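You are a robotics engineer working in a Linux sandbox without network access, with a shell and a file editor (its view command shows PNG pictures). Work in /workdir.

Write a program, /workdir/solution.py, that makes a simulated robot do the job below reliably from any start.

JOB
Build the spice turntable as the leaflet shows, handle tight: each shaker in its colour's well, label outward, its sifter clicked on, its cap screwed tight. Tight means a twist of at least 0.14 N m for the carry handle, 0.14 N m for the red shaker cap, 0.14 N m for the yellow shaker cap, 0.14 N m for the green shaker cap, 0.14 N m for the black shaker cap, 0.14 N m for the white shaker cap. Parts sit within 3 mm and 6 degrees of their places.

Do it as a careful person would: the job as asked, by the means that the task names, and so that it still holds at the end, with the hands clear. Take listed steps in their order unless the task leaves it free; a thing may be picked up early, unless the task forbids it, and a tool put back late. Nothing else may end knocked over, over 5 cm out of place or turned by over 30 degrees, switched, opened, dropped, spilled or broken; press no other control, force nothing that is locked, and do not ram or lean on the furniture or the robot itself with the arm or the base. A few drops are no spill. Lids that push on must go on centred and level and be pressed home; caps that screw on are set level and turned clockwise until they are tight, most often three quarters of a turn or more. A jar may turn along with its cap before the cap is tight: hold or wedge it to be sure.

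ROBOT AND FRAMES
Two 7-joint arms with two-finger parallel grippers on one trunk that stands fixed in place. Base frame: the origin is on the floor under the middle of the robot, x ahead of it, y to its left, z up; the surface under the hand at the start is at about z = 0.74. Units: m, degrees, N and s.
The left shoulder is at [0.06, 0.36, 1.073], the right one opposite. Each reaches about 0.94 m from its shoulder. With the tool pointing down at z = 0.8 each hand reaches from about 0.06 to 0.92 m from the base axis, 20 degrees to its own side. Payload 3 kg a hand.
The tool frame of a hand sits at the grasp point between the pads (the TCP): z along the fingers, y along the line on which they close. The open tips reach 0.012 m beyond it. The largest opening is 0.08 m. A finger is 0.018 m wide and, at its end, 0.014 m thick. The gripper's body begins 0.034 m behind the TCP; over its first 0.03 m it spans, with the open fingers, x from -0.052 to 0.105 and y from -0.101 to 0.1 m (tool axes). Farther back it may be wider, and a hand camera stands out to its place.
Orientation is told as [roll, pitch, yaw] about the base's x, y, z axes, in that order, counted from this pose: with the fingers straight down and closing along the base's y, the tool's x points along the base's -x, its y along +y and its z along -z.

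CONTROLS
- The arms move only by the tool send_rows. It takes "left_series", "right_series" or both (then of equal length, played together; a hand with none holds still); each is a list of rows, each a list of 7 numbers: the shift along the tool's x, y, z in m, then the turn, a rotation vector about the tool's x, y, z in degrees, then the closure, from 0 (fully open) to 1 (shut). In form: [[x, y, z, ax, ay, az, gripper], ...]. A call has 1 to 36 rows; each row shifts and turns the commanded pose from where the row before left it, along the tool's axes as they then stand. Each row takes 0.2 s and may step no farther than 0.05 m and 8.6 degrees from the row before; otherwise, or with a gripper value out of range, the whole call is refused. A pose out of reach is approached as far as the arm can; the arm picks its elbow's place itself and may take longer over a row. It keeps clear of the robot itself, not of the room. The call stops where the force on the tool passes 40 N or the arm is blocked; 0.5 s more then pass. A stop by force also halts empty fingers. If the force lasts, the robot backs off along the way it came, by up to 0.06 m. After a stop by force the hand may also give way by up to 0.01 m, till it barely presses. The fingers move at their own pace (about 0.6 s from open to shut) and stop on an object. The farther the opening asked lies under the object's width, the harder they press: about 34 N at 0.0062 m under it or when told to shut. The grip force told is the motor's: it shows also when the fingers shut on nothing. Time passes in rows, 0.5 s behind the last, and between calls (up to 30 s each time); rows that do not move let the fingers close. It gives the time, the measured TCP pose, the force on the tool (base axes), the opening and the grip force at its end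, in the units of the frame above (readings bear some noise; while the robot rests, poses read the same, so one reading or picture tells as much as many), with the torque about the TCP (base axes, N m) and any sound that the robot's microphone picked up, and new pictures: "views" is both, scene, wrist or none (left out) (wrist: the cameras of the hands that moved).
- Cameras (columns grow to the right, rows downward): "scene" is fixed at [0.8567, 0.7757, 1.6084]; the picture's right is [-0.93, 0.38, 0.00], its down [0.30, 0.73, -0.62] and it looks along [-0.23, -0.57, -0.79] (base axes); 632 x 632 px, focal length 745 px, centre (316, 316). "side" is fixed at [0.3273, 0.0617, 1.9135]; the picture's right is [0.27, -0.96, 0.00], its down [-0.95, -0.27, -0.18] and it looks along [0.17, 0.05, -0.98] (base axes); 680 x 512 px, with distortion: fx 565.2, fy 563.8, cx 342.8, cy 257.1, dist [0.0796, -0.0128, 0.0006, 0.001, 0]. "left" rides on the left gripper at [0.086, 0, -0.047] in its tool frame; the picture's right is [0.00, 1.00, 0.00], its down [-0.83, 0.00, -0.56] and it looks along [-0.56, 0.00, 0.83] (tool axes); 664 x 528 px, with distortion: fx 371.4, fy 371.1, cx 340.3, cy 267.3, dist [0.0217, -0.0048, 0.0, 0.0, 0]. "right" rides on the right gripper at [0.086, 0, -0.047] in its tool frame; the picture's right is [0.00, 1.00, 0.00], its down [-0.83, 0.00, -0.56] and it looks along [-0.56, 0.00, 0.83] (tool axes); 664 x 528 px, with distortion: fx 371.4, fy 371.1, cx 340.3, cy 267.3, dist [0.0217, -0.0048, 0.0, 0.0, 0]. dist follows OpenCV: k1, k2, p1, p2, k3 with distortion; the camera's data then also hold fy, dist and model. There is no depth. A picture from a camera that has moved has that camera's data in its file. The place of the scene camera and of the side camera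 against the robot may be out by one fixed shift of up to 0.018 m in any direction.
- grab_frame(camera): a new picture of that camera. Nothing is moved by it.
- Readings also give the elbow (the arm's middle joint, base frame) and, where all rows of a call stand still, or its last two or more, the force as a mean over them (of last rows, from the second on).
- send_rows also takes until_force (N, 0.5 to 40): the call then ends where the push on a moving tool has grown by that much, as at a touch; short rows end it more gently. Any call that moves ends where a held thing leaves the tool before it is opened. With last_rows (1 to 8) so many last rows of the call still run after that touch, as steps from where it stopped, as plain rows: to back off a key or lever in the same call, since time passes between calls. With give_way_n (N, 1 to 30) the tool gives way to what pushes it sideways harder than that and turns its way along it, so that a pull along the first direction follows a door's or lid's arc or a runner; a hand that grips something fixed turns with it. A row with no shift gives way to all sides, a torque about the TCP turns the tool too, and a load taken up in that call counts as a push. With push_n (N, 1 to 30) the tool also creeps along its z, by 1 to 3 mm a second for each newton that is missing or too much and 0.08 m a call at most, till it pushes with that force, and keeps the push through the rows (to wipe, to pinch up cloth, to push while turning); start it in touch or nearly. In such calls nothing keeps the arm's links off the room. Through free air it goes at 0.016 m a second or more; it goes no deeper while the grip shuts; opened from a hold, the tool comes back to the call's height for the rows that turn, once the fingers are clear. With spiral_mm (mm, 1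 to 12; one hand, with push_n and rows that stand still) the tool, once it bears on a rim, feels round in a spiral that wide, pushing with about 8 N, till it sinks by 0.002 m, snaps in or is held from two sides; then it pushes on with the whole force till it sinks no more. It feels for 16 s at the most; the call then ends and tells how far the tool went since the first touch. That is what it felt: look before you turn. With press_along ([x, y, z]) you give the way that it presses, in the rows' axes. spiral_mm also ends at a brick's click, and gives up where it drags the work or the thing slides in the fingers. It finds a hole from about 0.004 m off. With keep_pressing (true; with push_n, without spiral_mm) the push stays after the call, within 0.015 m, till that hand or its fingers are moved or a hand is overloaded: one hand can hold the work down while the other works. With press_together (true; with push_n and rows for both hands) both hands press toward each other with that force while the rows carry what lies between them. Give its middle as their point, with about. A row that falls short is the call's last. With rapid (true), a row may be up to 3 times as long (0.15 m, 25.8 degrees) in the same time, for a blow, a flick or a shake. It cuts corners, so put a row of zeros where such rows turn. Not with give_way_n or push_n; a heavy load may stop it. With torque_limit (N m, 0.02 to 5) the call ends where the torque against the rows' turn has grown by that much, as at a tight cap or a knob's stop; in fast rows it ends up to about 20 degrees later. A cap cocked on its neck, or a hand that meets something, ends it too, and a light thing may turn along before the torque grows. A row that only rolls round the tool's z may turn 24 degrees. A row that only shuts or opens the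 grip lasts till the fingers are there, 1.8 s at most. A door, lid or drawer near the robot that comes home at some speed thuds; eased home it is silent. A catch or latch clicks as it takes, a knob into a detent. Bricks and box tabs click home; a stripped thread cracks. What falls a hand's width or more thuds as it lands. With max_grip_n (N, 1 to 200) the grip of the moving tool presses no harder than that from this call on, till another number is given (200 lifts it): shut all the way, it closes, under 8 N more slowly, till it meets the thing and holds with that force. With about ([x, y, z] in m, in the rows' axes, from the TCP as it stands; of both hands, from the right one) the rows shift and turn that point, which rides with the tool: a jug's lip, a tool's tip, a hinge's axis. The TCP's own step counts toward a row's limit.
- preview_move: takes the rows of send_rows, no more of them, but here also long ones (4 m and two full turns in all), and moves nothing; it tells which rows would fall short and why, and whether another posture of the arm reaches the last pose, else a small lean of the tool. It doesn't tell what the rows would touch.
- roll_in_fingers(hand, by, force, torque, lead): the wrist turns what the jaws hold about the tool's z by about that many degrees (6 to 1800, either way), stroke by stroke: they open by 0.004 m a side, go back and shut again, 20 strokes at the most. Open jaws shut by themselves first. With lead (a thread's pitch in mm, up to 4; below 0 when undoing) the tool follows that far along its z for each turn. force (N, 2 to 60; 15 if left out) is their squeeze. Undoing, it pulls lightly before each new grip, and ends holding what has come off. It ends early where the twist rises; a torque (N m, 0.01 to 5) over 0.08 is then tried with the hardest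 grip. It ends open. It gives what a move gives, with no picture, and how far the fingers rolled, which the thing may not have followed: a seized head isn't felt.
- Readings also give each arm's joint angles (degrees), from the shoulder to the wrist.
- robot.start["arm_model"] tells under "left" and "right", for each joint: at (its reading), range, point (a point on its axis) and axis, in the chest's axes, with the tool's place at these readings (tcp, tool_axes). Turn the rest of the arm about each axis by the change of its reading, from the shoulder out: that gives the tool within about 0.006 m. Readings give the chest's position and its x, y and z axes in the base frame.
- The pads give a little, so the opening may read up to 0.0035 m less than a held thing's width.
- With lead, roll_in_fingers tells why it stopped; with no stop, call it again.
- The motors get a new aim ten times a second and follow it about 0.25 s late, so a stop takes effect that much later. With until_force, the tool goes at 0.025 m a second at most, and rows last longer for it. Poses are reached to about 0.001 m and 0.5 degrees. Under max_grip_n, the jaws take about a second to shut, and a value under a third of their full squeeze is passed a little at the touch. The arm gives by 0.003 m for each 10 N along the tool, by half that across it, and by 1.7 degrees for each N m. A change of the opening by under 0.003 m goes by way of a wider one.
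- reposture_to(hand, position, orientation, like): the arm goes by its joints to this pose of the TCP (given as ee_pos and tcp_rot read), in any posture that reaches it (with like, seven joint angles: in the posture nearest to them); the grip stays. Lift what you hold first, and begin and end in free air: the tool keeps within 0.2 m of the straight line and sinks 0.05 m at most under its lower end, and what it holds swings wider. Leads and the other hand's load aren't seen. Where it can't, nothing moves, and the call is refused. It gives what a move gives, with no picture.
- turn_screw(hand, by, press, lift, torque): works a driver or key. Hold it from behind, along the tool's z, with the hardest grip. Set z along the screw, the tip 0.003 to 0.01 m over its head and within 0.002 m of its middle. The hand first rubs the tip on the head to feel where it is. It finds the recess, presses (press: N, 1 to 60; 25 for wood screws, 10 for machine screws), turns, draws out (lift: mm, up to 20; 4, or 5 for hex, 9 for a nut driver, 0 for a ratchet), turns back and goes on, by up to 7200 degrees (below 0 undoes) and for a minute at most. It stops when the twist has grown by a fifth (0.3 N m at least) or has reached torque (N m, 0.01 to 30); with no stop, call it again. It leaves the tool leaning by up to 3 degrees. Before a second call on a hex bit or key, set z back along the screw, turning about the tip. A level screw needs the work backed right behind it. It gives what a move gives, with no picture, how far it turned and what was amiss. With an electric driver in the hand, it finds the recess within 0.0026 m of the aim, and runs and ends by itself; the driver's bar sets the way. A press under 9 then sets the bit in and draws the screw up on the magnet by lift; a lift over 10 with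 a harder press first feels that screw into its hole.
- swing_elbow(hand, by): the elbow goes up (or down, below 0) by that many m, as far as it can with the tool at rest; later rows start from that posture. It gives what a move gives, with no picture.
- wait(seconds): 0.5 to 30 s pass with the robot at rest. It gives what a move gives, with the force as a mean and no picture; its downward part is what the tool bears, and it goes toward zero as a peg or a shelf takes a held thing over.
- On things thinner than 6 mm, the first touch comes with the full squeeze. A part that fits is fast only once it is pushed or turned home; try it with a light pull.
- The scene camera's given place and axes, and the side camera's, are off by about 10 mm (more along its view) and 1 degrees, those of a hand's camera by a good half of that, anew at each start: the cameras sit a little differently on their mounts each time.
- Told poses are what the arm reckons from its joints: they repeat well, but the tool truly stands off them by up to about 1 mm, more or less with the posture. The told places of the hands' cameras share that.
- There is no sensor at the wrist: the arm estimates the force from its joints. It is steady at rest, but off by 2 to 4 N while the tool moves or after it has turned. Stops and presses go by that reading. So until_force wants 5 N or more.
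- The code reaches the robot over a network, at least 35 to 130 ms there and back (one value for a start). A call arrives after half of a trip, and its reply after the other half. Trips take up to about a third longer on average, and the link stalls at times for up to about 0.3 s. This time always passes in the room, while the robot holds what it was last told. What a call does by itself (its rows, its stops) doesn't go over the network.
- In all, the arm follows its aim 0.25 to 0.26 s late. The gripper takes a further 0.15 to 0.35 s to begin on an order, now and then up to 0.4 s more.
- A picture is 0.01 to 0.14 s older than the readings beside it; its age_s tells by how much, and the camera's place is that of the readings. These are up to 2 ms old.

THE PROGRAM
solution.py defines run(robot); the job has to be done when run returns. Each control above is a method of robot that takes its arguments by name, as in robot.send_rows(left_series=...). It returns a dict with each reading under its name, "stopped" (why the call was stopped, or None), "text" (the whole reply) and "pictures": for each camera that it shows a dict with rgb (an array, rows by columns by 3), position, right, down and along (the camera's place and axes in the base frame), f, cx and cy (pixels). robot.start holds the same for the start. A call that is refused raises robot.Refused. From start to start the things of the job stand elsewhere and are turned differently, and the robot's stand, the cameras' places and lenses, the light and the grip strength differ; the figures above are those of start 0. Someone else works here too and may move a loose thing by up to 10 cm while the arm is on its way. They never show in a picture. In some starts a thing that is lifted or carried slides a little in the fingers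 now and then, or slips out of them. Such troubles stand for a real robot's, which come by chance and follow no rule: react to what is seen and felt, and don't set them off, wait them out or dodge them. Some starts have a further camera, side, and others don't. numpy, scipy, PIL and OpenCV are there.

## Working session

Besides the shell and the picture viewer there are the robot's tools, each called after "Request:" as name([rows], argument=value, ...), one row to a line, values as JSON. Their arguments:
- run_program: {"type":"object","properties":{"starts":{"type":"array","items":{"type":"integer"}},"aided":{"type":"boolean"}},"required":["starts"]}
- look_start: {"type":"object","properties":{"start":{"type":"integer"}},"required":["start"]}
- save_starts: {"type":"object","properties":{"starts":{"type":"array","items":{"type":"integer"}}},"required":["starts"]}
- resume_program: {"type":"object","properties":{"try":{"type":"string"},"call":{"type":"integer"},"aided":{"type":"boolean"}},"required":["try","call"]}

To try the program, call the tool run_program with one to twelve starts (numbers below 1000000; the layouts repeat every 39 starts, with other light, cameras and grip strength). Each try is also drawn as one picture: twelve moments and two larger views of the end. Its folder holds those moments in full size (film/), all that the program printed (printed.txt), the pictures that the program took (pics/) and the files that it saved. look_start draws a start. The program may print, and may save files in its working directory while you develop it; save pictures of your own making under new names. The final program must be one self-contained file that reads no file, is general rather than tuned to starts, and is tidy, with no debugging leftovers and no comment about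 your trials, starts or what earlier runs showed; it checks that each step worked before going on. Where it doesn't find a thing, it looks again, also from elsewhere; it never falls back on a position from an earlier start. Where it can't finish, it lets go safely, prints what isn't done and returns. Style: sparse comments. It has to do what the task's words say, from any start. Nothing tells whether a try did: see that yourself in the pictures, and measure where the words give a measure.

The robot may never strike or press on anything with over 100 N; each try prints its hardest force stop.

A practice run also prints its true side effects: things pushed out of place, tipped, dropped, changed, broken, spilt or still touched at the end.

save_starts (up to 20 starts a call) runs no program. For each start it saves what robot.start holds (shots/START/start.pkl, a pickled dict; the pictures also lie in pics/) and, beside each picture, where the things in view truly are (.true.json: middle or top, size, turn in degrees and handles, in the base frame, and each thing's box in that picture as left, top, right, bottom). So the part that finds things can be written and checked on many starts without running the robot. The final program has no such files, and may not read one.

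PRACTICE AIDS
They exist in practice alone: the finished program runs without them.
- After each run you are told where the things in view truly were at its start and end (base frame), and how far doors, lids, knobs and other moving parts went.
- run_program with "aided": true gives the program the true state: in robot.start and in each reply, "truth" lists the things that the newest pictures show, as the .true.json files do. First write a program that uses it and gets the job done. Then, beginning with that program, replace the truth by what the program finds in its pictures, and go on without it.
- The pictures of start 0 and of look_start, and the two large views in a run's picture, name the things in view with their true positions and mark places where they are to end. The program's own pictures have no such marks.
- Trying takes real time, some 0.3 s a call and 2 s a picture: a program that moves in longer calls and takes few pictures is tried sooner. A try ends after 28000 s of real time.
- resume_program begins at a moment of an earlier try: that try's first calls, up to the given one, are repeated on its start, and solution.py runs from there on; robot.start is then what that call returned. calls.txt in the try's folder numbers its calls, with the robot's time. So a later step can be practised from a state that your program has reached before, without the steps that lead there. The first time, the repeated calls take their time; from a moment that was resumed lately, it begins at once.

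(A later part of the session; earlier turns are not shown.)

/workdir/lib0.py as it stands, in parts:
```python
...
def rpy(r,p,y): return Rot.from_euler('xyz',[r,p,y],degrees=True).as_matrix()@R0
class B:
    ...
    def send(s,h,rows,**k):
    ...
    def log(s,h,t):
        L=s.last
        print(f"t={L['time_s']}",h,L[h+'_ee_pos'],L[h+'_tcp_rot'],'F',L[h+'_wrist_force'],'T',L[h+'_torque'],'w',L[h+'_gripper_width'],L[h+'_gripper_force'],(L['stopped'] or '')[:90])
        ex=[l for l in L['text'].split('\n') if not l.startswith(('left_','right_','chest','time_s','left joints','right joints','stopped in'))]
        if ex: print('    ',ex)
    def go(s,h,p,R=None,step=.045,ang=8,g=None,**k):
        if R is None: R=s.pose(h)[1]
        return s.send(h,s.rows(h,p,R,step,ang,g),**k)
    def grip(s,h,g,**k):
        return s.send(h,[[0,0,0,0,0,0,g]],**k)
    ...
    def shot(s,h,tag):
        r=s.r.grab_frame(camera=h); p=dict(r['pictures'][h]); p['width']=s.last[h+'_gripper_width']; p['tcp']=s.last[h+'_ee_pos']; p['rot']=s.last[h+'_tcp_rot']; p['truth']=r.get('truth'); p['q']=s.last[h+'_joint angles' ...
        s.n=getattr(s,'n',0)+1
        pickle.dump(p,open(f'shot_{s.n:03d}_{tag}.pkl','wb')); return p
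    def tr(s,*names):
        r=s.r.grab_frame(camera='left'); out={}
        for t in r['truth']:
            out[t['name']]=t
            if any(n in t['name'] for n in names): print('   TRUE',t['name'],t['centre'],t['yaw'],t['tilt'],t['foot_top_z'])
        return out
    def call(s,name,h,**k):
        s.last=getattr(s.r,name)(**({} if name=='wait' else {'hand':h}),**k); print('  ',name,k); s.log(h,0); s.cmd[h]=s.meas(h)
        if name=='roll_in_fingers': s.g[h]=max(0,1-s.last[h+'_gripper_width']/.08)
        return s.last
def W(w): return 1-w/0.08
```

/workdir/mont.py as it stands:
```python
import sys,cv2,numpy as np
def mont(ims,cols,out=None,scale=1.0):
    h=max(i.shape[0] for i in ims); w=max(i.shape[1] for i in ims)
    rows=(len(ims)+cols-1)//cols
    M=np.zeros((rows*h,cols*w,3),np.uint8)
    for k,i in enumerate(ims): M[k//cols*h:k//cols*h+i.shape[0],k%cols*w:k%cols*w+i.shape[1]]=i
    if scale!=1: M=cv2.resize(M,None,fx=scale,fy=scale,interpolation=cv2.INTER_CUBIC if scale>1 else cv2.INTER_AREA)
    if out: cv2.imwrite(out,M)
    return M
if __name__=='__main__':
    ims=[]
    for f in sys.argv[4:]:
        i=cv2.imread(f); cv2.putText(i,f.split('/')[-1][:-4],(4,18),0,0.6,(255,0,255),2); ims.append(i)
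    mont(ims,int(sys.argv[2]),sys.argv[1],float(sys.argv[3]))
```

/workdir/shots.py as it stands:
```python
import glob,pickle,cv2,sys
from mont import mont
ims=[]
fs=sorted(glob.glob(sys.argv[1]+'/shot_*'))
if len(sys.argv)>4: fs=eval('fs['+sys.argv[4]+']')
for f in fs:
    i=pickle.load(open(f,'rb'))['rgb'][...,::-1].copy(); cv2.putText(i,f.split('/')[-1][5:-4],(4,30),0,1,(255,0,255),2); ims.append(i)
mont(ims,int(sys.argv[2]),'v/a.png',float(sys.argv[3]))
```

```bash
cd /workdir; sed -i "s/(L\['stopped'\] or '')\[:90\]/(L['stopped'] or '').replace('the force on the tool changed by as much as was asked','TOUCH').split('; the comm')[0][:120]/" lib0.py; grep -B1 -E "TRUE|\['|\[\"" runs/007_start0/printed.txt | grep -v '^--' | cut -c1-170 | sed 's/stopped in row.*/STOP/' | head -78;  python3 shots.py runs/007_start0 4 0.6; tail -3 runs/007_start0/calls.txt
```

```text
t=83.9 left [0.6901, 0.1195, 0.9505] [0.0, 0.1, 25.1] F [2.7, 1.9, 0.1] T [-0.21, 0.23, 0.0] w 0.0382 0.1 
   TRUE turntable foot [0.69, 0.12, 0.784] -90.0 0 [0.752, 0.815]
   TRUE bearing ring [0.69, 0.119, 0.774] 61.0 0 [0.77, 0.779]
   TRUE turntable deck [0.69, 0.12, 0.793] -110.0 0 [0.779, 0.807]
t=84.9 left [0.69, 0.1198, 0.9799] [0.1, 0.1, 25.1] F [2.4, 1.3, -2.7] T [-0.24, 0.27, -0.08] w 0.0382 0.1 
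   TRUE turntable deck [0.69, 0.12, 0.793] -110.0 0 [0.779, 0.807]
t=101.0 left [0.6318, 0.141, 0.869] [0.0, 0.0, 70.0] F [0.6, 2.1, -2.7] T [-0.37, 0.05, -0.06] w 0.0418 20.2 
   TRUE chili shaker [0.631, 0.14, 0.853] -110.0 0 [0.812, 0.894]
t=103.3 left [0.6316, 0.1402, 0.8431] [0.1, 0.0, 70.0] F [-1.3, -1.1, -0.7] T [0.16, -0.19, 0.0] w 0.0418 20.3 STOP
   TRUE turntable deck [0.69, 0.119, 0.793] -109.0 0 [0.779, 0.807]
   TRUE chili shaker [0.631, 0.139, 0.827] -110.0 0 [0.786, 0.868]
t=105.7 left [0.632, 0.1418, 0.9292] [0.1, 0.1, 70.1] F [0.1, 0.2, 0.5] T [0.13, 0.09, -0.05] w 0.0518 0.1 
   TRUE turntable deck [0.69, 0.119, 0.793] -109.0 0 [0.779, 0.807]
   TRUE chili shaker [0.631, 0.14, 0.827] -110.0 0 [0.786, 0.868]
t=106.9 left [0.6905, 0.121, 0.9797] [0.3, 0.1, 70.1] F [-1.5, 0.6, -0.2] T [-0.16, -0.15, -0.05] w 0.0518 0.0 
   TRUE turntable deck [0.69, 0.119, 0.793] -109.0 0 [0.779, 0.807]
t=123.4 left [0.6924, 0.1834, 0.8673] [-0.1, 0.2, -1.0] F [1.8, -0.7, 0.1] T [0.25, 0.11, 0.1] w 0.0418 20.2 
   TRUE garlic shaker [0.692, 0.184, 0.852] 179.0 0 [0.811, 0.894]
t=125.7 left [0.6924, 0.183, 0.8417] [-0.2, 0.1, -1.0] F [-1.5, -1.0, 2.2] T [0.08, -0.13, 0.04] w 0.0418 20.1 STOP
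   TRUE turntable deck [0.69, 0.12, 0.793] -109.0 0 [0.779, 0.807]
   TRUE garlic shaker [0.692, 0.183, 0.827] 179.0 0 [0.786, 0.868]
t=128.4 left [0.6904, 0.1813, 0.9289] [-0.2, 0.1, -0.9] F [-0.4, 1.2, -1.6] T [-0.09, 0.01, -0.05] w 0.0518 0.0 
   TRUE turntable deck [0.69, 0.12, 0.793] -109.0 1 [0.777, 0.809]
   TRUE garlic shaker [0.692, 0.184, 0.826] 179.0 1 [0.785, 0.868]
t=129.6 left [0.6901, 0.12, 0.9791] [-0.1, 0.1, -0.9] F [-2.6, -0.5, -2.1] T [0.0, -0.23, -0.06] w 0.0518 0.2 
   TRUE turntable deck [0.69, 0.12, 0.793] -109.0 1 [0.777, 0.809]
t=146.4 left [0.7498, 0.1381, 0.8681] [0.0, 0.0, 16.9] F [-3.2, 0.5, -1.4] T [-0.08, -0.24, 0.01] w 0.0418 20.4 
   TRUE pepper shaker [0.749, 0.138, 0.853] 107.0 0 [0.812, 0.894]
t=148.9 left [0.7501, 0.1379, 0.8416] [0.0, 0.0, 16.9] F [0.8, -1.3, -0.2] T [0.12, 0.08, 0.0] w 0.0418 20.0 STOP
   TRUE turntable deck [0.69, 0.12, 0.793] -109.0 0 [0.778, 0.808]
   TRUE pepper shaker [0.75, 0.138, 0.827] 107.0 1 [0.786, 0.868]
t=151.3 left [0.7484, 0.139, 0.9294] [0.0, 0.0, 17.4] F [2.7, 0.6, -0.5] T [-0.11, 0.3, -0.03] w 0.0518 0.0 
   TRUE turntable deck [0.69, 0.12, 0.793] -109.0 0 [0.779, 0.807]
   TRUE pepper shaker [0.749, 0.138, 0.827] 107.0 0 [0.786, 0.868]
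t=152.6 left [0.6892, 0.1203, 0.9792] [-0.1, -0.1, 17.4] F [0.8, 0.2, -0.5] T [-0.07, 0.08, -0.02] w 0.0518 0.0 
   TRUE chili shaker [0.631, 0.141, 0.827] -110.0 0 [0.786, 0.868]
t=160.4 left [0.4054, 0.0938, 0.9293] [0.2, 0.1, 0.4] F [3.2, -0.7, 0.6] T [-0.05, 0.4, -0.05] w 0.0331 18.4 
   TRUE red sifter [0.406, 0.094, 0.921] 83.0 0 [0.917, 0.926]
t=163.4 left [0.6309, 0.1409, 0.895] [0.1, 0.0, 0.5] F [0.7, -0.4, 0.3] T [0.13, 0.1, 0.14] w 0.0331 18.6 
   TRUE red sifter [0.631, 0.141, 0.887] 83.0 0 [0.882, 0.891]
t=165.5 left [0.6308, 0.1411, 0.8748] [0.1, 0.0, 0.5] F [1.0, 1.5, 1.0] T [-0.24, 0.05, -0.12] w 0.0331 18.7 STOP
     ['heard: snap']
   TRUE turntable deck [0.69, 0.12, 0.793] -109.0 0 [0.779, 0.807]
   TRUE chili shaker [0.631, 0.141, 0.827] -110.0 0 [0.786, 0.868]
   TRUE red sifter [0.631, 0.141, 0.866] 83.0 0 [0.862, 0.871]
t=167.4 left [0.631, 0.1411, 0.8746] [0.0, 0.0, 0.5] F [-1.4, 2.0, 6.7] T [-0.22, 0.11, -0.1] w 0.0328 33.4 
   TRUE turntable deck [0.69, 0.12, 0.793] -109.0 0 [0.778, 0.808]
   TRUE chili shaker [0.631, 0.141, 0.827] -110.0 0 [0.786, 0.868]
   TRUE red sifter [0.631, 0.141, 0.866] 83.0 0 [0.862, 0.871]
t=169.2 left [0.6311, 0.141, 0.8743] [-0.1, -0.1, 0.5] F [-1.5, 1.4, 8.8] T [-0.15, 0.12, -0.06] w 0.0328 33.2 
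   TRUE turntable deck [0.691, 0.12, 0.793] -109.0 1 [0.778, 0.809]
   TRUE chili shaker [0.632, 0.141, 0.826] -110.0 0 [0.785, 0.868]
   TRUE red sifter [0.632, 0.141, 0.866] 83.0 0 [0.861, 0.871]
t=171.0 left [0.6307, 0.1408, 0.8738] [-0.1, -0.3, 0.5] F [-2.4, 1.8, 13.3] T [-0.1, 0.13, -0.08] w 0.0328 33.5 
   TRUE turntable deck [0.69, 0.12, 0.794] -109.0 3 [0.775, 0.812]
   TRUE chili shaker [0.632, 0.141, 0.826] -110.0 0 [0.785, 0.867]
   TRUE red sifter [0.631, 0.141, 0.865] 83.0 0 [0.861, 0.87]
t=172.7 left [0.6309, 0.1406, 0.8737] [-0.1, -0.3, 0.6] F [-4.6, 2.5, 19.2] T [-0.04, 0.19, -0.06] w 0.0328 32.6 
   TRUE turntable deck [0.69, 0.12, 0.794] -109.0 3 [0.775, 0.813]
   TRUE chili shaker [0.632, 0.14, 0.826] -110.0 0 [0.785, 0.867]
   TRUE red sifter [0.632, 0.141, 0.865] 83.0 0 [0.861, 0.87]
t=174.5 left [0.6318, 0.1402, 0.8733] [-0.1, -0.5, 0.6] F [-8.1, 4.2, 28.1] T [-0.04, 0.14, -0.08] w 0.0328 32.6 
   TRUE turntable deck [0.69, 0.12, 0.794] -109.0 3 [0.775, 0.813]
   TRUE chili shaker [0.632, 0.14, 0.826] -110.0 0 [0.785, 0.867]
   TRUE red sifter [0.632, 0.14, 0.865] 83.0 0 [0.861, 0.87]
t=178.2 left [0.63, 0.1423, 0.9054] [0.1, -0.1, 0.1] F [3.4, 2.6, -0.1] T [-0.34, 0.4, -0.12] w 0.0497 0.2 
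   TRUE turntable deck [0.691, 0.12, 0.793] -110.0 0 [0.779, 0.807]
   TRUE chili shaker [0.633, 0.142, 0.827] -110.0 0 [0.786, 0.868]
   TRUE red sifter [0.633, 0.142, 0.867] 82.0 0 [0.862, 0.871]
t=187.8 left [0.5632, 0.0509, 0.9299] [0.4, 0.4, 19.5] F [2.7, 0.4, -0.8] T [0.01, 0.28, 0.07] w 0.0414 18.1 
   TRUE red shaker cap [0.566, 0.052, 0.927] -169.0 0 [0.917, 0.937]
t=189.2 left [0.6309, 0.1413, 0.9299] [0.3, 0.4, 19.6] F [0.7, 0.4, 1.4] T [0.05, -0.08, -0.11] w 0.0414 18.6 
   TRUE chili shaker [0.633, 0.142, 0.827] -110.0 0 [0.786, 0.868]
t=190.1 left [0.633, 0.1424, 0.8997] [0.3, 0.3, 19.5] F [0.4, -0.8, 1.4] T [0.22, 0.03, -0.05] w 0.0414 18.3 
   TRUE red shaker cap [0.635, 0.143, 0.897] -169.0 0 [0.887, 0.907]
t=192.1 left [0.6329, 0.1422, 0.8836] [0.3, 0.4, 19.5] F [-0.7, 0.0, 0.9] T [-0.01, 0.07, 0.08] w 0.0414 18.2 STOP
   TRUE turntable deck [0.691, 0.12, 0.793] -110.0 0 [0.779, 0.807]
   TRUE chili shaker [0.633, 0.141, 0.827] -110.0 0 [0.786, 0.868]
153 192.1 s send_rows
154 192.2 s grab_frame
155 192.3 s grab_frame
```

View /workdir/v/a.png

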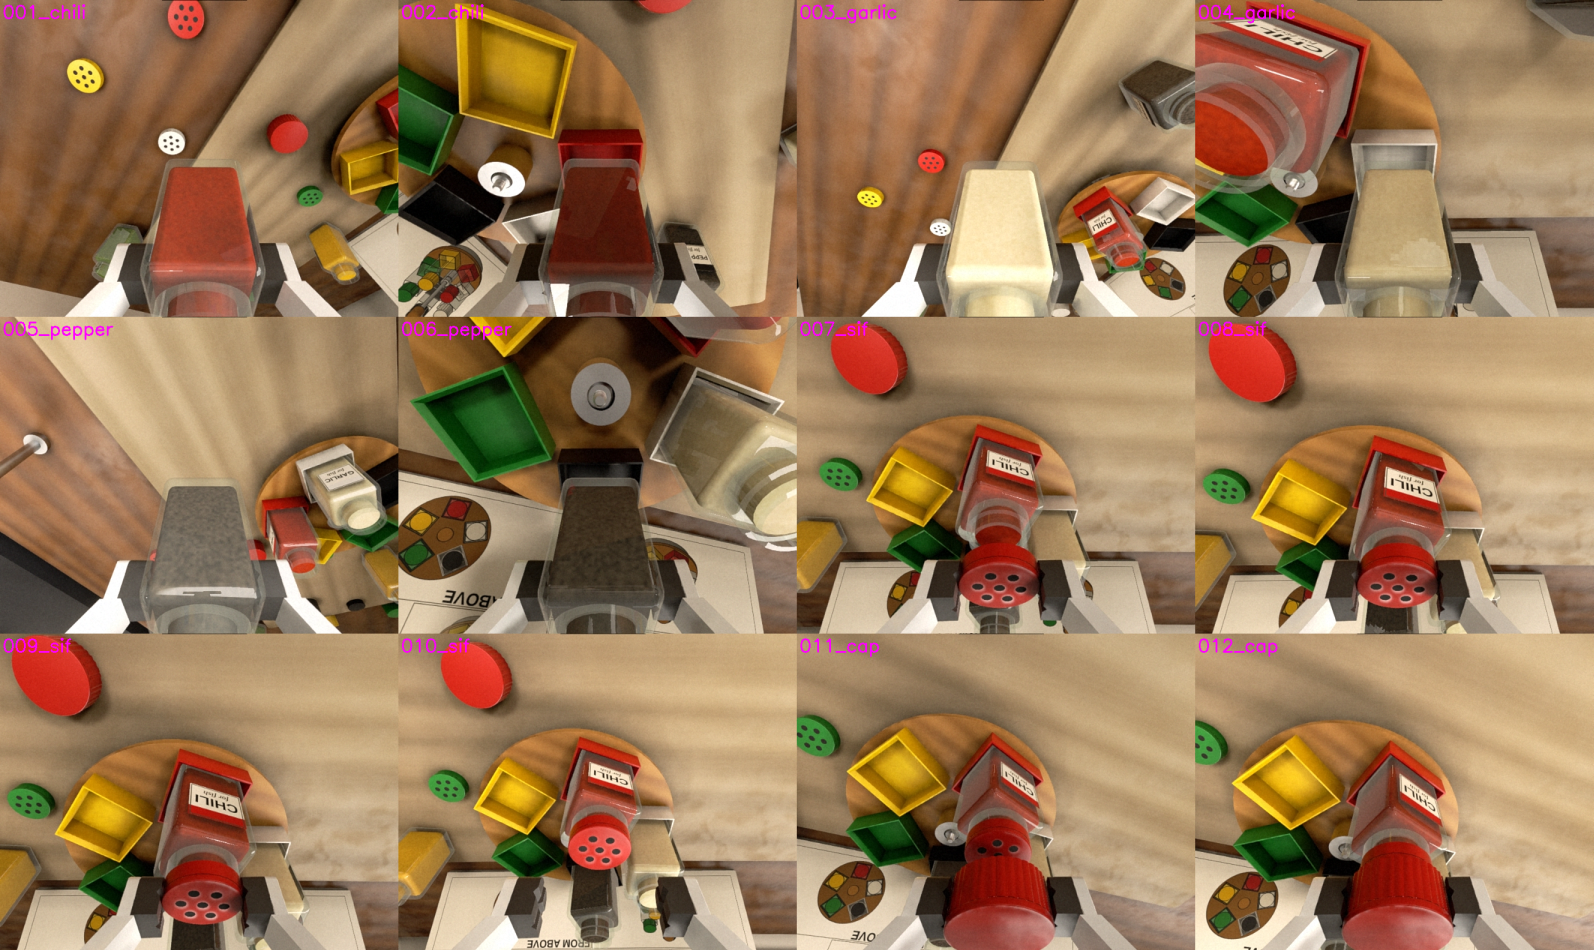

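```bash
cd /workdir; cat lib0.py - > solution.py <<'E'
def wrap(a,c=0,p=360): return (a-c+p/2)%p-p/2+c
def run(robot):
    b=B(robot); h='left'
    print(robot.preview_move(left_series=[[0,0,0,0,0,0,1]]))
    b.send(h,[[0]*6+[1]]*3,push_n=5,spiral_mm=4); b.tr('red sh','chili','deck'); b.shot(h,'cap')
    for i in range(8):
        r=b.call('roll_in_fingers',h,by=90,force=15,torque=.2,lead=2.5); b.tr('red sh','chili','deck'); b.shot(h,'cap')
        if 'twist' in r['text'] and i>3: break
    print(r['text'][-300:],[k for k in r])
E

```

```text
(no output)
```

Request:
resume_program(try="007_start0", call=153, aided=true)

```text
start 0: the program ran to its end; ended at 339 s after 28 calls; force stops 0; side effects: none; picture: runs/008_start0/film.png
truly, at the start (base frame, m): turntable foot middle [0.69, 0.12, 0.784], turned -90.0 degrees; bearing ring middle [0.706, 0.27, 0.756], turned 61.0 degrees; turntable deck middle [0.668, 0.475, 0.766], turned -122.0 degrees; chili shaker middle [0.46, 0.032, 0.781], turned 119.0 degrees; mustard shaker middle [0.744, -0.063, 0.793], turned -4.0 degrees; dill shaker middle [0.455, -0.239, 0.785], turned -54.0 degrees; pepper shaker middle [0.594, 0.286, 0.793], turned -28.0 degrees; garlic shaker middle [0.462, 0.207, 0.781], turned 112.0 degrees; red sifter middle [0.406, 0.095, 0.744], turned 83.0 degrees; red shaker cap middle [0.563, 0.051, 0.762], turned -168.0 degrees; yellow sifter middle [0.335, -0.006, 0.744], turned -1.0 degrees; yellow shaker cap middle [0.625, -0.275, 0.757], turned -149.0 degrees; green sifter middle [0.665, -0.013, 0.756], turned -28.0 degrees; green shaker cap middle [0.769, -0.293, 0.75], turned 42.0 degrees; black sifter middle [0.693, -0.224, 0.756], turned -90.0 degrees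; black shaker cap middle [0.602, -0.179, 0.762], turned -23.0 degrees
truly, at the end (base frame, m): turntable foot middle [0.69, 0.12, 0.784], turned -90.0 degrees; turntable deck middle [0.69, 0.119, 0.793], turned -114.0 degrees; chili shaker middle [0.633, 0.144, 0.827], turned -114.0 degrees; mustard shaker middle [0.744, -0.063, 0.793], turned -4.0 degrees; dill shaker middle [0.455, -0.238, 0.785], turned -54.0 degrees; pepper shaker middle [0.75, 0.133, 0.827], turned 103.0 degrees; garlic shaker middle [0.697, 0.181, 0.827], turned 175.0 degrees; red sifter middle [0.633, 0.144, 0.867], turned 78.0 degrees; red shaker cap middle [0.633, 0.144, 0.864], turned -79.0 degrees; yellow sifter middle [0.335, -0.006, 0.744], turned -1.0 degrees; yellow shaker cap middle [0.625, -0.275, 0.757], turned -149.0 degrees; green sifter middle [0.665, -0.013, 0.756], turned -28.0 degrees; green shaker cap middle [0.769, -0.293, 0.75], turned 42.0 degrees; black sifter middle [0.693, -0.224, 0.756], turned -90.0 degrees; black shaker cap middle [0.602, -0.179, 0.762], turned -23.0 degrees; white sifter middle [0.451, -0.035, 0.744], turned -121.0 degrees
83.0 left [0.6315, 0.1402, 0.8713] [-0.6, 0.0, 170.7] F [3.1, 0.2, 1.9] T [0.29, 0.38, 0.27] w 0.0626 0.0 
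     ['fingers rolled: 90.0', 'strokes: 2']
   TRUE turntable deck [0.69, 0.119, 0.793] -110.0 0 [0.779, 0.807]
   TRUE chili shaker [0.632, 0.14, 0.827] -112.0 0 [0.786, 0.868]
   TRUE red shaker cap [0.632, 0.141, 0.866] 103.0 0 [0.856, 0.876]
   roll_in_fingers {'by': 90, 'force': 15, 'torque': 0.2, 'lead': 2.5}
t=299.2 left [0.6324, 0.1401, 0.8701] [-0.7, -0.3, 140.6] F [1.6, -0.1, 1.5] T [0.23, 0.15, 0.27] w 0.0634 0.0 
     ['fingers rolled: 90.0', 'strokes: 2']
   TRUE turntable deck [0.69, 0.119, 0.793] -110.0 0 [0.779, 0.807]
   TRUE chili shaker [0.632, 0.14, 0.827] -112.0 0 [0.786, 0.868]
   TRUE red shaker cap [0.632, 0.14, 0.865] 13.0 0 [0.855, 0.875]
   roll_in_fingers {'by': 90, 'force': 15, 'torque': 0.2, 'lead': 2.5}
t=324.1 left [0.6321, 0.1401, 0.8696] [-1.0, 0.0, 170.4] F [3.9, -2.4, 1.6] T [0.45, 0.46, 0.29] w 0.0626 0.0 
     ['fingers rolled: 90.0', 'strokes: 2']
   TRUE turntable deck [0.69, 0.119, 0.793] -112.0 0 [0.779, 0.807]
   TRUE chili shaker [0.632, 0.142, 0.827] -114.0 0 [0.786, 0.868]
   TRUE red shaker cap [0.632, 0.142, 0.864] -76.0 0 [0.854, 0.875]
   roll_in_fingers {'by': 90, 'force': 15, 'torque': 0.2, 'lead': 2.5}
t=338.7 left [0.6324, 0.1414, 0.87] [-1.4, -0.1, 159.3] F [1.5, -1.1, 0.1] T [0.4, 0.13, 0.33] w 0.0634 0.0 the twist at the wrist rose to the torque asked for
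     ['fingers rolled: 2.0', 'strokes: 2', 'stopped: the twist at the wrist rose to the torque asked for']
   TRUE turntable deck [0.69, 0.119, 0.793] -114.0 0 [0.779, 0.807]
   TRUE chili shaker [0.633, 0.144, 0.827] -114.0 0 [0.786, 0.868]
   TRUE red shaker cap [0.633, 0.144, 0.864] -79.0 0 [0.854, 0.875]
e: 0.1
right_joint angles: [5.7, 7.8, 4.6, 106.6, -0.7, 65.7, 10.5]
right_elbow: [0.1829, -0.3409, 1.375]
chest position: [0.0001, -0.0, 1.0731]
chest axes: [[1.0, 0.0, 0.0], [0.0, 1.0, 0.0], [0.0, 0.0, 1.0]]
fingers rolled: 2.0
strokes: 2
stopped: the twist at the wrist rose to the torque asked for ['stopped', 'text', 'time_s', 'left_ee_pos', 'left_tcp_rot', 'left_wrist_force', 'left_mean force', 'left_torque', 'left_gripper_width', 'left_gripper_force', 'left_joint angles', 'left_elbow', 'right_ee_pos', 'right_tcp_rot', 'right_wrist_force', 'right_mean force', 'right_torque', 'right_gripper_width', 'right_gripper_force', 'right_joint angles', 'right_elbow', 'chest position', 'chest axes', 'fingers rolled', 'strokes', 'truth', 'pictures']
```

```bash
cd /workdir; cut -c1-600 runs/008_start0/printed.txt | head -42
```

```text
{'stopped': None, 'text': 'every row is in reach', 'every row is in reach': '', 'truth': [{'name': 'turntable foot', 'centre': [0.69, 0.12, 0.784], 'size': [0.15, 0.15, 0.063], 'yaw': -90.0, 'tilt': 0, 'foot_top_z': [0.752, 0.815]}, {'name': 'turntable deck', 'centre': [0.691, 0.12, 0.793], 'size': [0.188, 0.188, 0.028], 'yaw': -110.0, 'tilt': 0, 'foot_top_z': [0.779, 0.807]}, {'name': 'chili shaker', 'centre': [0.633, 0.141, 0.827], 'size': [0.042, 0.042, 0.082], 'yaw': -110.0, 'tilt': 0, 'foot_top_z': [0.786, 0.868]}, {'name': 'mustard shaker', 'centre': [0.744, -0.063, 0.793], 'size': [0.04
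t=209.4 left [0.6317, 0.1383, 0.8813] [0.5, 0.4, 20.5] F [1.0, 1.6, 4.2] T [-0.11, 0.13, 0.03] w 0.0414 18.1 
     ['the left tool went since the first touch: [-0.0011, -0.0037, -0.002]']
   TRUE turntable deck [0.691, 0.12, 0.794] -107.0 2 [0.775, 0.813]
   TRUE chili shaker [0.631, 0.139, 0.825] -107.0 2 [0.783, 0.868]
   TRUE red shaker cap [0.634, 0.139, 0.879] -168.0 2 [0.868, 0.89]
   roll_in_fingers {'by': 90, 'force': 15, 'torque': 0.2, 'lead': 2.5}
t=216.9 left [0.6322, 0.1389, 0.8742] [-0.6, 0.4, -69.6] F [3.1, -0.2, 2.2] T [0.14, 0.28, 0.12] w 0.0634 0.0 
     ['fingers rolled: 90.0', 'strokes: 2']
   TRUE turntable deck [0.691, 0.119, 0.793] -107.0 0 [0.779, 0.807]
   TRUE chili shaker [0.633, 0.138, 0.827] -107.0 0 [0.786, 0.868]
   TRUE red shaker cap [0.633, 0.138, 0.869] 101.0 0 [0.859, 0.879]
   roll_in_fingers {'by': 90, 'force': 15, 'torque': 0.2, 'lead': 2.5}
t=226.0 left [0.6322, 0.1389, 0.8735] [-0.4, -0.3, -159.7] F [1.5, -0.4, 1.3] T [0.33, 0.16, 0.22] w 0.0634 0.1 
     ['fingers rolled: 90.0', 'strokes: 2']
   TRUE turntable deck [0.69, 0.119, 0.793] -108.0 0 [0.779, 0.807]
   TRUE chili shaker [0.631, 0.138, 0.827] -110.0 0 [0.786, 0.868]
   TRUE red shaker cap [0.631, 0.139, 0.868] 11.0 0 [0.858, 0.878]
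   roll_in_fingers {'by': 90, 'force': 15, 'torque': 0.2, 'lead': 2.5}
t=242.5 left [0.6327, 0.1395, 0.8729] [0.0, -0.3, 170.6] F [1.8, -0.7, 0.6] T [0.29, 0.22, 0.26] w 0.0626 0.1 
     ['fingers rolled: 90.0', 'strokes: 2']
   TRUE turntable deck [0.69, 0.119, 0.793] -109.0 0 [0.779, 0.807]
   TRUE chili shaker [0.631, 0.139, 0.827] -111.0 0 [0.786, 0.868]
   TRUE red shaker cap [0.631, 0.139, 0.867] -79.0 0 [0.857, 0.878]
   roll_in_fingers {'by': 90, 'force': 15, 'torque': 0.2, 'lead': 2.5}
t=258.7 left [0.6321, 0.14, 0.8719] [-0.3, -0.4, 140.5] F [0.8, -1.7, 2.1] T [0.34, 0.22, 0.24] w 0.0634 0.0 
     ['fingers rolled: 90.0', 'strokes: 2']
   TRUE turntable deck [0.69, 0.119, 0.793] -110.0 0 [0.779, 0.807]
   TRUE chili shaker [0.631, 0.14, 0.827] -112.0 0 [0.786, 0.868]
   TRUE red shaker cap [0.631, 0.14, 0.867] -168.0 0 [0.856, 0.877]
   roll_in_fingers {'by': 90, 'force': 15, 'torque': 0.2, 'lead': 2.5}
t=283.0 left [0.6315, 0.1402, 0.8713] [-0.6, 0.0, 170.7] F [3.1, 0.2, 1.9] T [0.29, 0.38, 0.27] w 0.0626 0.0 
     ['fingers rolled: 90.0', 'strokes: 2']
   TRUE turntable deck [0.69, 0.119, 0.793] -110.0 0 [0.779, 0.807]
   TRUE chili shaker [0.632, 0.14, 0.827] -112.0 0 [0.786, 0.868]
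   TRUE red shaker cap [0.632, 0.141, 0.866] 103.0 0 [0.856, 0.876]
   roll_in_fingers {'by': 90, 'force': 15, 'torque': 0.2, 'lead': 2.5}
t=299.2 left [0.6324, 0.1401, 0.8701] [-0.7, -0.3, 140.6] F [1.6, -0.1, 1.5] T [0.23, 0.15, 0.27] w 0.0634 0.0 
     ['fingers rolled: 90.0', 'strokes: 2']
   TRUE turntable deck [0.69, 0.119, 0.793] -110.0 0 [0.779, 0.807]
   TRUE chili shaker [0.632, 0.14, 0.827] -112.0 0 [0.786, 0.868]
   TRUE red shaker cap [0.632, 0.14, 0.865] 13.0 0 [0.855, 0.875]
```

```bash
cd /workdir; cat lib0.py - > solution.py <<'E'
def wrap(a,c=0,p=360): return (a-c+p/2)%p-p/2+c
def run(robot):
    b=B(robot); h='left'
    b.send(h,[[0,0,0,0,0,-22,W(.054)]]*12)
    b.go(h,[.633,.144,.870],rpy(0,0,157-180)); b.grip(h,1,max_grip_n=200)
    b.log=lambda *a:None
    for i in range(40):
        r=b.send(h,[[0,0,0,0,0,1.5 if i<24 else 3,1]])
        T=b.tr(); print(r['left_tcp_rot'][2],r['left_torque'][2],r['left_wrist_force'],r['left_gripper_width'],'cap',T['red shaker cap']['yaw'],'sh',T['chili shaker']['yaw'],'deck',T['turntable deck']['yaw'],'foot',T['turntable foot']['centre'][:2],r.get('heard',''),r['stopped'] or '')
E

```

```text
(no output)
```

Request:
resume_program(try="008_start0", call=179, aided=true)

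```text
start 0: the program ran to its end; ended at 386 s after 83 calls; force stops 0; side effects: shaker chili cap is still touched; picture: runs/009_start0/film.png
truly, at the start (base frame, m): turntable foot middle [0.69, 0.12, 0.784], turned -90.0 degrees; bearing ring middle [0.706, 0.27, 0.756], turned 61.0 degrees; turntable deck middle [0.668, 0.475, 0.766], turned -122.0 degrees; chili shaker middle [0.46, 0.032, 0.781], turned 119.0 degrees; mustard shaker middle [0.744, -0.063, 0.793], turned -4.0 degrees; dill shaker middle [0.455, -0.239, 0.785], turned -54.0 degrees; pepper shaker middle [0.594, 0.286, 0.793], turned -28.0 degrees; garlic shaker middle [0.462, 0.207, 0.781], turned 112.0 degrees; red sifter middle [0.406, 0.095, 0.744], turned 83.0 degrees; red shaker cap middle [0.563, 0.051, 0.762], turned -168.0 degrees; yellow sifter middle [0.335, -0.006, 0.744], turned -1.0 degrees; yellow shaker cap middle [0.625, -0.275, 0.757], turned -149.0 degrees; green sifter middle [0.665, -0.013, 0.756], turned -28.0 degrees; green shaker cap middle [0.769, -0.293, 0.75], turned 42.0 degrees; black sifter middle [0.693, -0.224, 0.756], turned -90.0 degrees; black shaker cap middle [0.602, -0.179, 0.762], turned -23.0 degrees
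truly, at the end (base frame, m): turntable foot middle [0.681, 0.104, 0.784], turned -94.0 degrees; turntable deck middle [0.681, 0.104, 0.793], turned -142.0 degrees; chili shaker middle [0.64, 0.151, 0.829], turned -144.0 degrees; mustard shaker middle [0.744, -0.063, 0.793], turned -4.0 degrees; dill shaker middle [0.455, -0.238, 0.785], turned -54.0 degrees; pepper shaker middle [0.741, 0.088, 0.827], turned 74.0 degrees; garlic shaker middle [0.715, 0.156, 0.828], turned 147.0 degrees; red shaker cap middle [0.637, 0.149, 0.866], turned -116.0 degrees; yellow sifter middle [0.335, -0.006, 0.744], turned -1.0 degrees; yellow shaker cap middle [0.625, -0.276, 0.757], turned -148.0 degrees; green sifter middle [0.665, -0.013, 0.756], turned -28.0 degrees; green shaker cap middle [0.769, -0.293, 0.75], turned 42.0 degrees; black sifter middle [0.693, -0.224, 0.756], turned -90.0 degrees; black shaker cap middle [0.602, -0.179, 0.762], turned -23.0 degrees; white sifter middle [0.451, -0.035, 0.744], turned -121.0 degrees; white shaker cap middle [0.768, -0.184, 0.762], turned -80.0 degrees
 -120.0 foot [0.69, 0.119]  
-40.8 0.86 [5.3, 9.5, 3.0] 0.041 cap -96.0 sh -124.0 deck -121.0 foot [0.69, 0.119]  
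-42.8 0.7 [6.2, 6.8, 1.2] 0.041 cap -98.0 sh -126.0 deck -123.0 foot [0.688, 0.115]  
-44.0 0.8 [7.3, 7.1, 2.5] 0.041 cap -99.0 sh -127.0 deck -124.0 foot [0.688, 0.115]  
-45.1 0.8 [6.8, 8.9, 1.7] 0.041 cap -100.0 sh -128.0 deck -125.0 foot [0.688, 0.115]  
-46.9 0.66 [8.0, 6.5, 1.1] 0.041 cap -102.0 sh -130.0 deck -127.0 foot [0.687, 0.113]  
-48.6 0.74 [7.8, 6.2, 1.6] 0.041 cap -103.0 sh -131.0 deck -129.0 foot [0.686, 0.111]  
-50.0 0.77 [5.8, 8.9, 3.8] 0.041 cap -104.0 sh -132.0 deck -129.0 foot [0.686, 0.111]  
-51.2 0.76 [6.3, 6.9, 3.4] 0.041 cap -104.0 sh -132.0 deck -130.0 foot [0.686, 0.111]  
-52.7 0.79 [5.5, 7.6, 4.7] 0.041 cap -105.0 sh -133.0 deck -130.0 foot [0.686, 0.111]  
-54.5 0.74 [6.0, 6.8, 4.1] 0.0414 cap -105.0 sh -133.0 deck -130.0 foot [0.686, 0.111]  
-56.0 0.75 [7.1, 7.1, 1.6] 0.0414 cap -104.0 sh -133.0 deck -130.0 foot [0.686, 0.111]  
-57.5 0.77 [7.6, 5.8, 4.2] 0.0414 cap -105.0 sh -133.0 deck -130.0 foot [0.686, 0.111]  
-60.7 0.7 [5.7, 6.4, 3.6] 0.0414 cap -104.0 sh -132.0 deck -130.0 foot [0.686, 0.111]  
-64.0 0.66 [6.9, 4.5, 3.0] 0.0414 cap -104.0 sh -132.0 deck -130.0 foot [0.686, 0.111]  
-67.0 0.63 [5.8, 3.3, 1.7] 0.041 cap -104.0 sh -132.0 deck -130.0 foot [0.686, 0.111]  
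-69.9 0.68 [5.9, 5.6, 0.6] 0.041 cap -104.0 sh -132.0 deck -130.0 foot [0.686, 0.111]  
-72.5 0.8 [6.8, 7.5, 0.8] 0.041 cap -105.0 sh -133.0 deck -131.0 foot [0.686, 0.111]  
-75.5 0.82 [7.6, 7.3, 0.9] 0.041 cap -107.0 sh -135.0 deck -133.0 foot [0.685, 0.109]  
-78.6 0.71 [6.7, 4.7, 4.4] 0.041 cap -109.0 sh -137.0 deck -135.0 foot [0.683, 0.105]  
-81.3 0.85 [10.5, 6.2, 4.0] 0.041 cap -112.0 sh -140.0 deck -137.0 foot [0.682, 0.105]  
-84.7 0.71 [10.3, 5.9, 5.4] 0.0414 cap -112.0 sh -140.0 deck -138.0 foot [0.682, 0.105]  
-87.8 0.64 [8.3, 3.4, 4.7] 0.0414 cap -112.0 sh -140.0 deck -138.0 foot [0.682, 0.104]  
-90.8 0.53 [9.9, 0.9, 0.9] 0.0414 cap -113.0 sh -141.0 deck -139.0 foot [0.682, 0.104]  
-94.0 0.56 [9.8, -0.2, 0.0] 0.0414 cap -113.0 sh -141.0 deck -139.0 foot [0.682, 0.104]  
-97.1 0.41 [8.5, -2.3, -0.2] 0.041 cap -112.0 sh -140.0 deck -139.0 foot [0.681, 0.104]  
-99.9 0.51 [8.6, 1.3, 0.0] 0.041 cap -112.0 sh -140.0 deck -139.0 foot [0.681, 0.104]  
-102.8 0.72 [9.0, 2.9, -0.3] 0.041 cap -114.0 sh -142.0 deck -140.0 foot [0.681, 0.104]  
-105.4 0.8 [9.9, 4.1, 0.5] 0.041 cap -116.0 sh -144.0 deck -142.0 foot [0.681, 0.104]
```

```bash
cd /workdir; tail -4 runs/008_start0/calls.txt; cut -c1-200 runs/009_start0/printed.txt | head -22
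```

```text
178 324.4 s grab_frame
179 338.7 s roll_in_fingers
180 338.8 s grab_frame
181 338.9 s grab_frame
t=341.7 left [0.6322, 0.1413, 0.8693] [0.4, -1.3, 64.0] F [0.8, -0.5, -1.0] T [-0.12, 0.04, -0.09] w 0.0544 0.0 
t=344.5 left [0.6332, 0.1443, 0.8704] [0.2, 0.0, -23.0] F [2.9, -0.1, 1.2] T [0.01, 0.28, 0.09] w 0.0544 0.1 
t=346.5 left [0.6332, 0.1444, 0.8704] [0.2, 0.0, -22.9] F [3.6, -0.4, 1.6] T [0.06, 0.36, 0.1] w 0.041 34.3 
-24.3 0.1 [2.9, -0.1, 3.1] 0.041 cap -81.0 sh -115.0 deck -114.0 foot [0.69, 0.12]  
-25.8 0.15 [2.3, -0.2, 2.3] 0.041 cap -82.0 sh -116.0 deck -114.0 foot [0.69, 0.12]  
-27.0 0.29 [3.4, 1.0, 2.5] 0.041 cap -83.0 sh -118.0 deck -115.0 foot [0.69, 0.12]  
-28.3 0.38 [3.9, 2.8, 1.3] 0.041 cap -85.0 sh -118.0 deck -115.0 foot [0.69, 0.12]  
-29.8 0.35 [3.7, 2.0, 1.3] 0.041 cap -86.0 sh -118.0 deck -116.0 foot [0.69, 0.12]  
-31.3 0.36 [4.1, 1.4, 1.3] 0.041 cap -88.0 sh -118.0 deck -116.0 foot [0.69, 0.12]  
-32.9 0.35 [2.5, 1.5, 1.8] 0.041 cap -89.0 sh -118.0 deck -116.0 foot [0.69, 0.12]  
-34.3 0.42 [3.1, 2.4, 1.1] 0.041 cap -91.0 sh -119.0 deck -116.0 foot [0.69, 0.12]  
-35.5 0.51 [4.0, 4.7, 1.4] 0.041 cap -92.0 sh -120.0 deck -117.0 foot [0.69, 0.119]  
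-36.7 0.7 [4.9, 6.4, 2.1] 0.041 cap -93.0 sh -121.0 deck -118.0 foot [0.69, 0.119]  
-37.9 0.82 [5.0, 7.4, 4.0] 0.041 cap -94.0 sh -122.0 deck -119.0 foot [0.69, 0.119]  
-39.6 0.83 [4.4, 8.7, 3.4] 0.041 cap -94.0 sh -122.0 deck -120.0 foot [0.69, 0.119]  
-40.8 0.86 [5.3, 9.5, 3.0] 0.041 cap -96.0 sh -124.0 deck -121.0 foot [0.69, 0.119]  
-42.8 0.7 [6.2, 6.8, 1.2] 0.041 cap -98.0 sh -126.0 deck -123.0 foot [0.688, 0.115]  
-44.0 0.8 [7.3, 7.1, 2.5] 0.041 cap -99.0 sh -127.0 deck -124.0 foot [0.688, 0.115]  
-45.1 0.8 [6.8, 8.9, 1.7] 0.041 cap -100.0 sh -128.0 deck -125.0 foot [0.688, 0.115]  
-46.9 0.66 [8.0, 6.5, 1.1] 0.041 cap -102.0 sh -130.0 deck -127.0 foot [0.687, 0.113]  
-48.6 0.74 [7.8, 6.2, 1.6] 0.041 cap -103.0 sh -131.0 deck -129.0 foot [0.686, 0.111]  
-50.0 0.77 [5.8, 8.9, 3.8] 0.041 cap -104.0 sh -132.0 deck -129.0 foot [0.686, 0.111]  
```

```bash
cd /workdir; cat lib0.py - > solution.py <<'E'
def wrap(a,c=0,p=360): return (a-c+p/2)%p-p/2+c
def run(robot):
    b=B(robot); h='left'; log=b.log; mute=lambda *a:None
    b.log=mute
    b.send(h,[[0,0,-.004,0,0,-22,W(.054)]]*12)
    D=rpy(0,0,60); xy=(.3997,.3515)
    b.go(h,[*xy,.93],D); b.go(h,[*xy,.842],step=.02); b.grip(h,1,max_grip_n=20); b.go(h,[*xy,1.0]); b.go(h,[.69,.12,1.0]); b.go(h,[.69,.12,.925],step=.02); b.shot(h,'h')
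    b.log=log
    b.go(h,[.69,.12,.90],until_force=5); b.shot(h,'h')
    for k in range(5):
        for i in range(3):
            r=b.send(h,[[0,0,0,0,0,15,1]]*6,push_n=4,torque_limit=.25)
            if r['stopped']: break
        b.tr('foot','deck'); b.shot(h,'h')
        if r['stopped']: break
        b.grip(h,W(.044)); b.send(h,[[0,0,0,0,0,-22.5,W(.044)]]*12); b.grip(h,1)
    for i in range(8): b.send(h,[[0,0,0,0,0,2,1]])
    b.tr('foot','deck')
    b.grip(h,W(.05)); b.send(h,[[0,0,-.03,0,0,0,W(.05)]]*2); b.shot(h,'h')
    print('.'*1500)
E

```

```text
(no output)
```

Request:
resume_program(try="008_start0", call=179, aided=true)

```text
start 0: the program crashed; ended at 339 s after 1 calls; force stops 0; side effects: none; picture: runs/010_start0/film.png
truly, at the start (base frame, m): turntable foot middle [0.69, 0.12, 0.784], turned -90.0 degrees; bearing ring middle [0.706, 0.27, 0.756], turned 61.0 degrees; turntable deck middle [0.668, 0.475, 0.766], turned -122.0 degrees; chili shaker middle [0.46, 0.032, 0.781], turned 119.0 degrees; mustard shaker middle [0.744, -0.063, 0.793], turned -4.0 degrees; dill shaker middle [0.455, -0.239, 0.785], turned -54.0 degrees; pepper shaker middle [0.594, 0.286, 0.793], turned -28.0 degrees; garlic shaker middle [0.462, 0.207, 0.781], turned 112.0 degrees; red sifter middle [0.406, 0.095, 0.744], turned 83.0 degrees; red shaker cap middle [0.563, 0.051, 0.762], turned -168.0 degrees; yellow sifter middle [0.335, -0.006, 0.744], turned -1.0 degrees; yellow shaker cap middle [0.625, -0.275, 0.757], turned -149.0 degrees; green sifter middle [0.665, -0.013, 0.756], turned -28.0 degrees; green shaker cap middle [0.769, -0.293, 0.75], turned 42.0 degrees; black sifter middle [0.693, -0.224, 0.756], turned -90.0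 degrees; black shaker cap middle [0.602, -0.179, 0.762], turned -23.0 degrees
truly, at the end (base frame, m): turntable foot middle [0.69, 0.12, 0.784], turned -90.0 degrees; turntable deck middle [0.69, 0.119, 0.793], turned -114.0 degrees; chili shaker middle [0.633, 0.144, 0.827], turned -114.0 degrees; mustard shaker middle [0.744, -0.063, 0.793], turned -4.0 degrees; dill shaker middle [0.455, -0.238, 0.785], turned -54.0 degrees; pepper shaker middle [0.75, 0.133, 0.827], turned 103.0 degrees; garlic shaker middle [0.697, 0.181, 0.827], turned 175.0 degrees; red shaker cap middle [0.633, 0.144, 0.864], turned -79.0 degrees; yellow sifter middle [0.335, -0.006, 0.744], turned -1.0 degrees; yellow shaker cap middle [0.625, -0.275, 0.757], turned -149.0 degrees; green sifter middle [0.665, -0.013, 0.756], turned -28.0 degrees; green shaker cap middle [0.769, -0.293, 0.75], turned 42.0 degrees; black sifter middle [0.693, -0.224, 0.756], turned -90.0 degrees; black shaker cap middle [0.602, -0.179, 0.762], turned -23.0 degrees; white sifter middle [0.451, -0.035, 0.744], turned -121.0 degrees; white shaker cap middle [0.768, -0.184, 0.762], turned -80.0 degrees
Traceback (most recent call last):
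  File "solution.py", line 63, in run
    b.send(h,[[0,0,-.004,0,0,-22,W(.054)]]*12)
    ~~~~~~^^^^^^^^^^^^^^^^^^^^^^^^^^^^^^^^^^^^
  File "solution.py", line 23, in send
    s.last=s.r.send_rows(**{h+'_series':rows[i:i+36]},**k)
           ~~~~~~~~~~~~~^^^^^^^^^^^^^^^^^^^^^^^^^^^^^^^^^^
Refused: row 1 steps farther than a row can; nothing moved
```

```bash
cd /workdir; cut -c1-230 runs/010_start0/printed.txt | head -60 | grep -v '\.\.\.\.'; python3 shots.py runs/010_start0 4 0.6 ':3]+fs[-1:'
```

```text
Traceback (most recent call last):
  File "solution.py", line 63, in run
    b.send(h,[[0,0,-.004,0,0,-22,W(.054)]]*12)
    ~~~~~~^^^^^^^^^^^^^^^^^^^^^^^^^^^^^^^^^^^^
  File "solution.py", line 23, in send
    s.last=s.r.send_rows(**{h+'_series':rows[i:i+36]},**k)
           ~~~~~~~~~~~~~^^^^^^^^^^^^^^^^^^^^^^^^^^^^^^^^^^
Refused: row 1 steps farther than a row can; nothing movedTraceback (most recent call last):
  File "/workdir/shots.py", line 8, in <module>
    mont(ims,int(sys.argv[2]),'v/a.png',float(sys.argv[3]))
    ~~~~^^^^^^^^^^^^^^^^^^^^^^^^^^^^^^^^^^^^^^^^^^^^^^^^^^^
  File "/workdir/mont.py", line 3, in mont
    h=max(i.shape[0] for i in ims); w=max(i.shape[1] for i in ims)
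ValueError: max() iterable argument is empty
```

View /workdir/v/a.png

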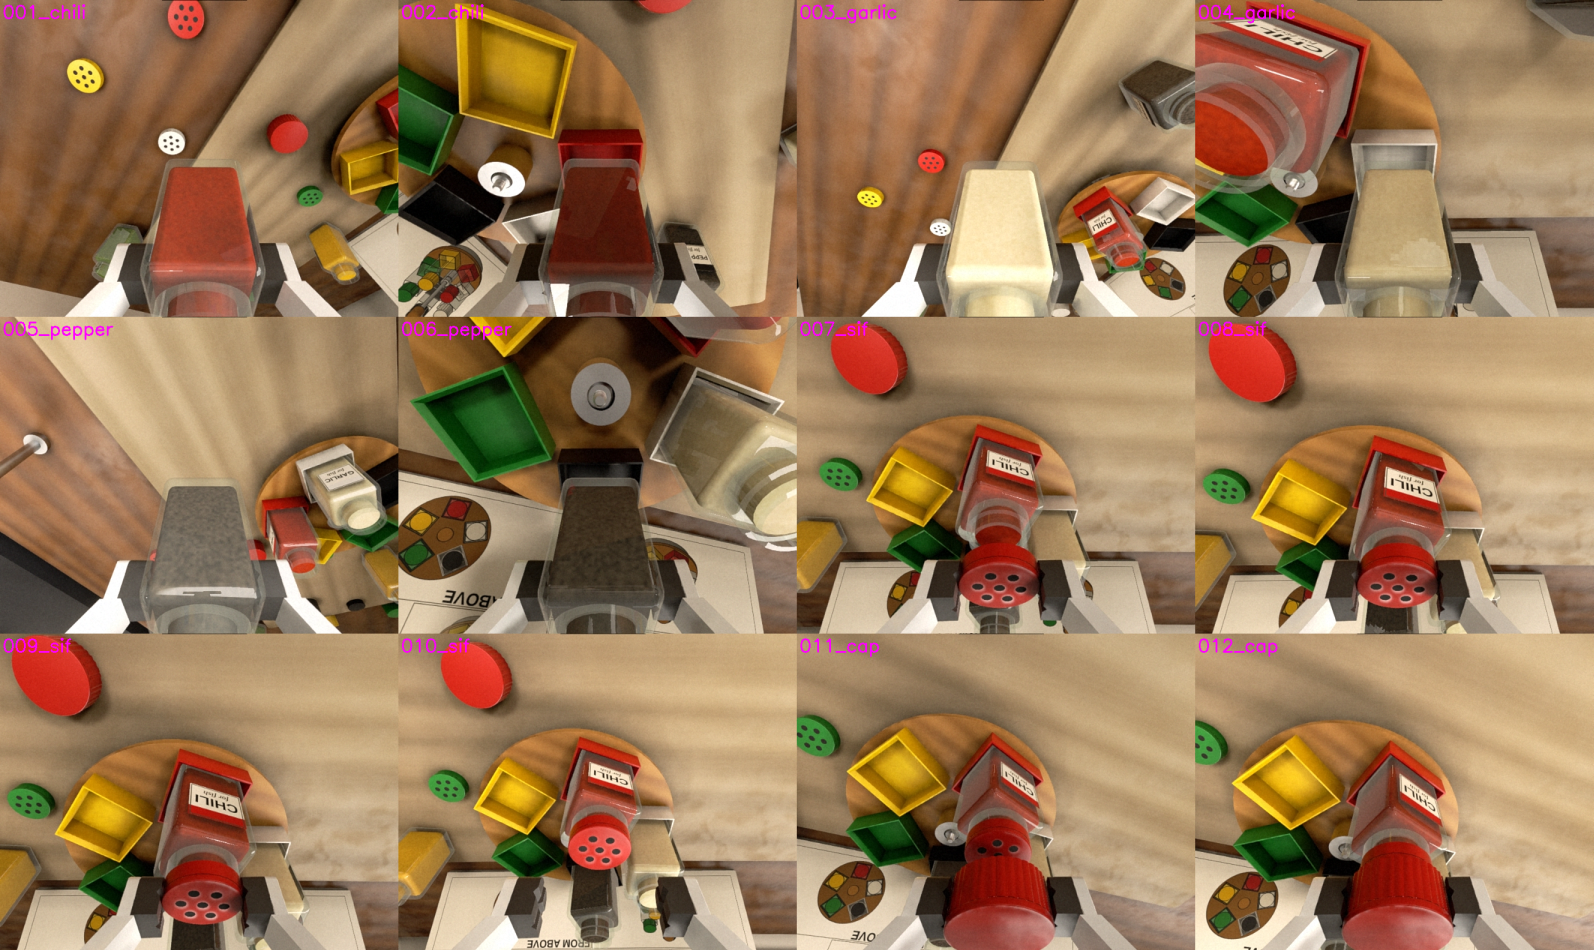

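```bash
cd /workdir; sed -i 's/b.send(h,\[\[0,0,-.004,0,0,-22,W(.054)\]\]\*12)/b.send(h,[[0,0,-.03,0,0,0,W(.054)]]*2+[[0,0,0,0,0,-22,W(.054)]]*12)/' solution.py
```

```text
(no output)
```

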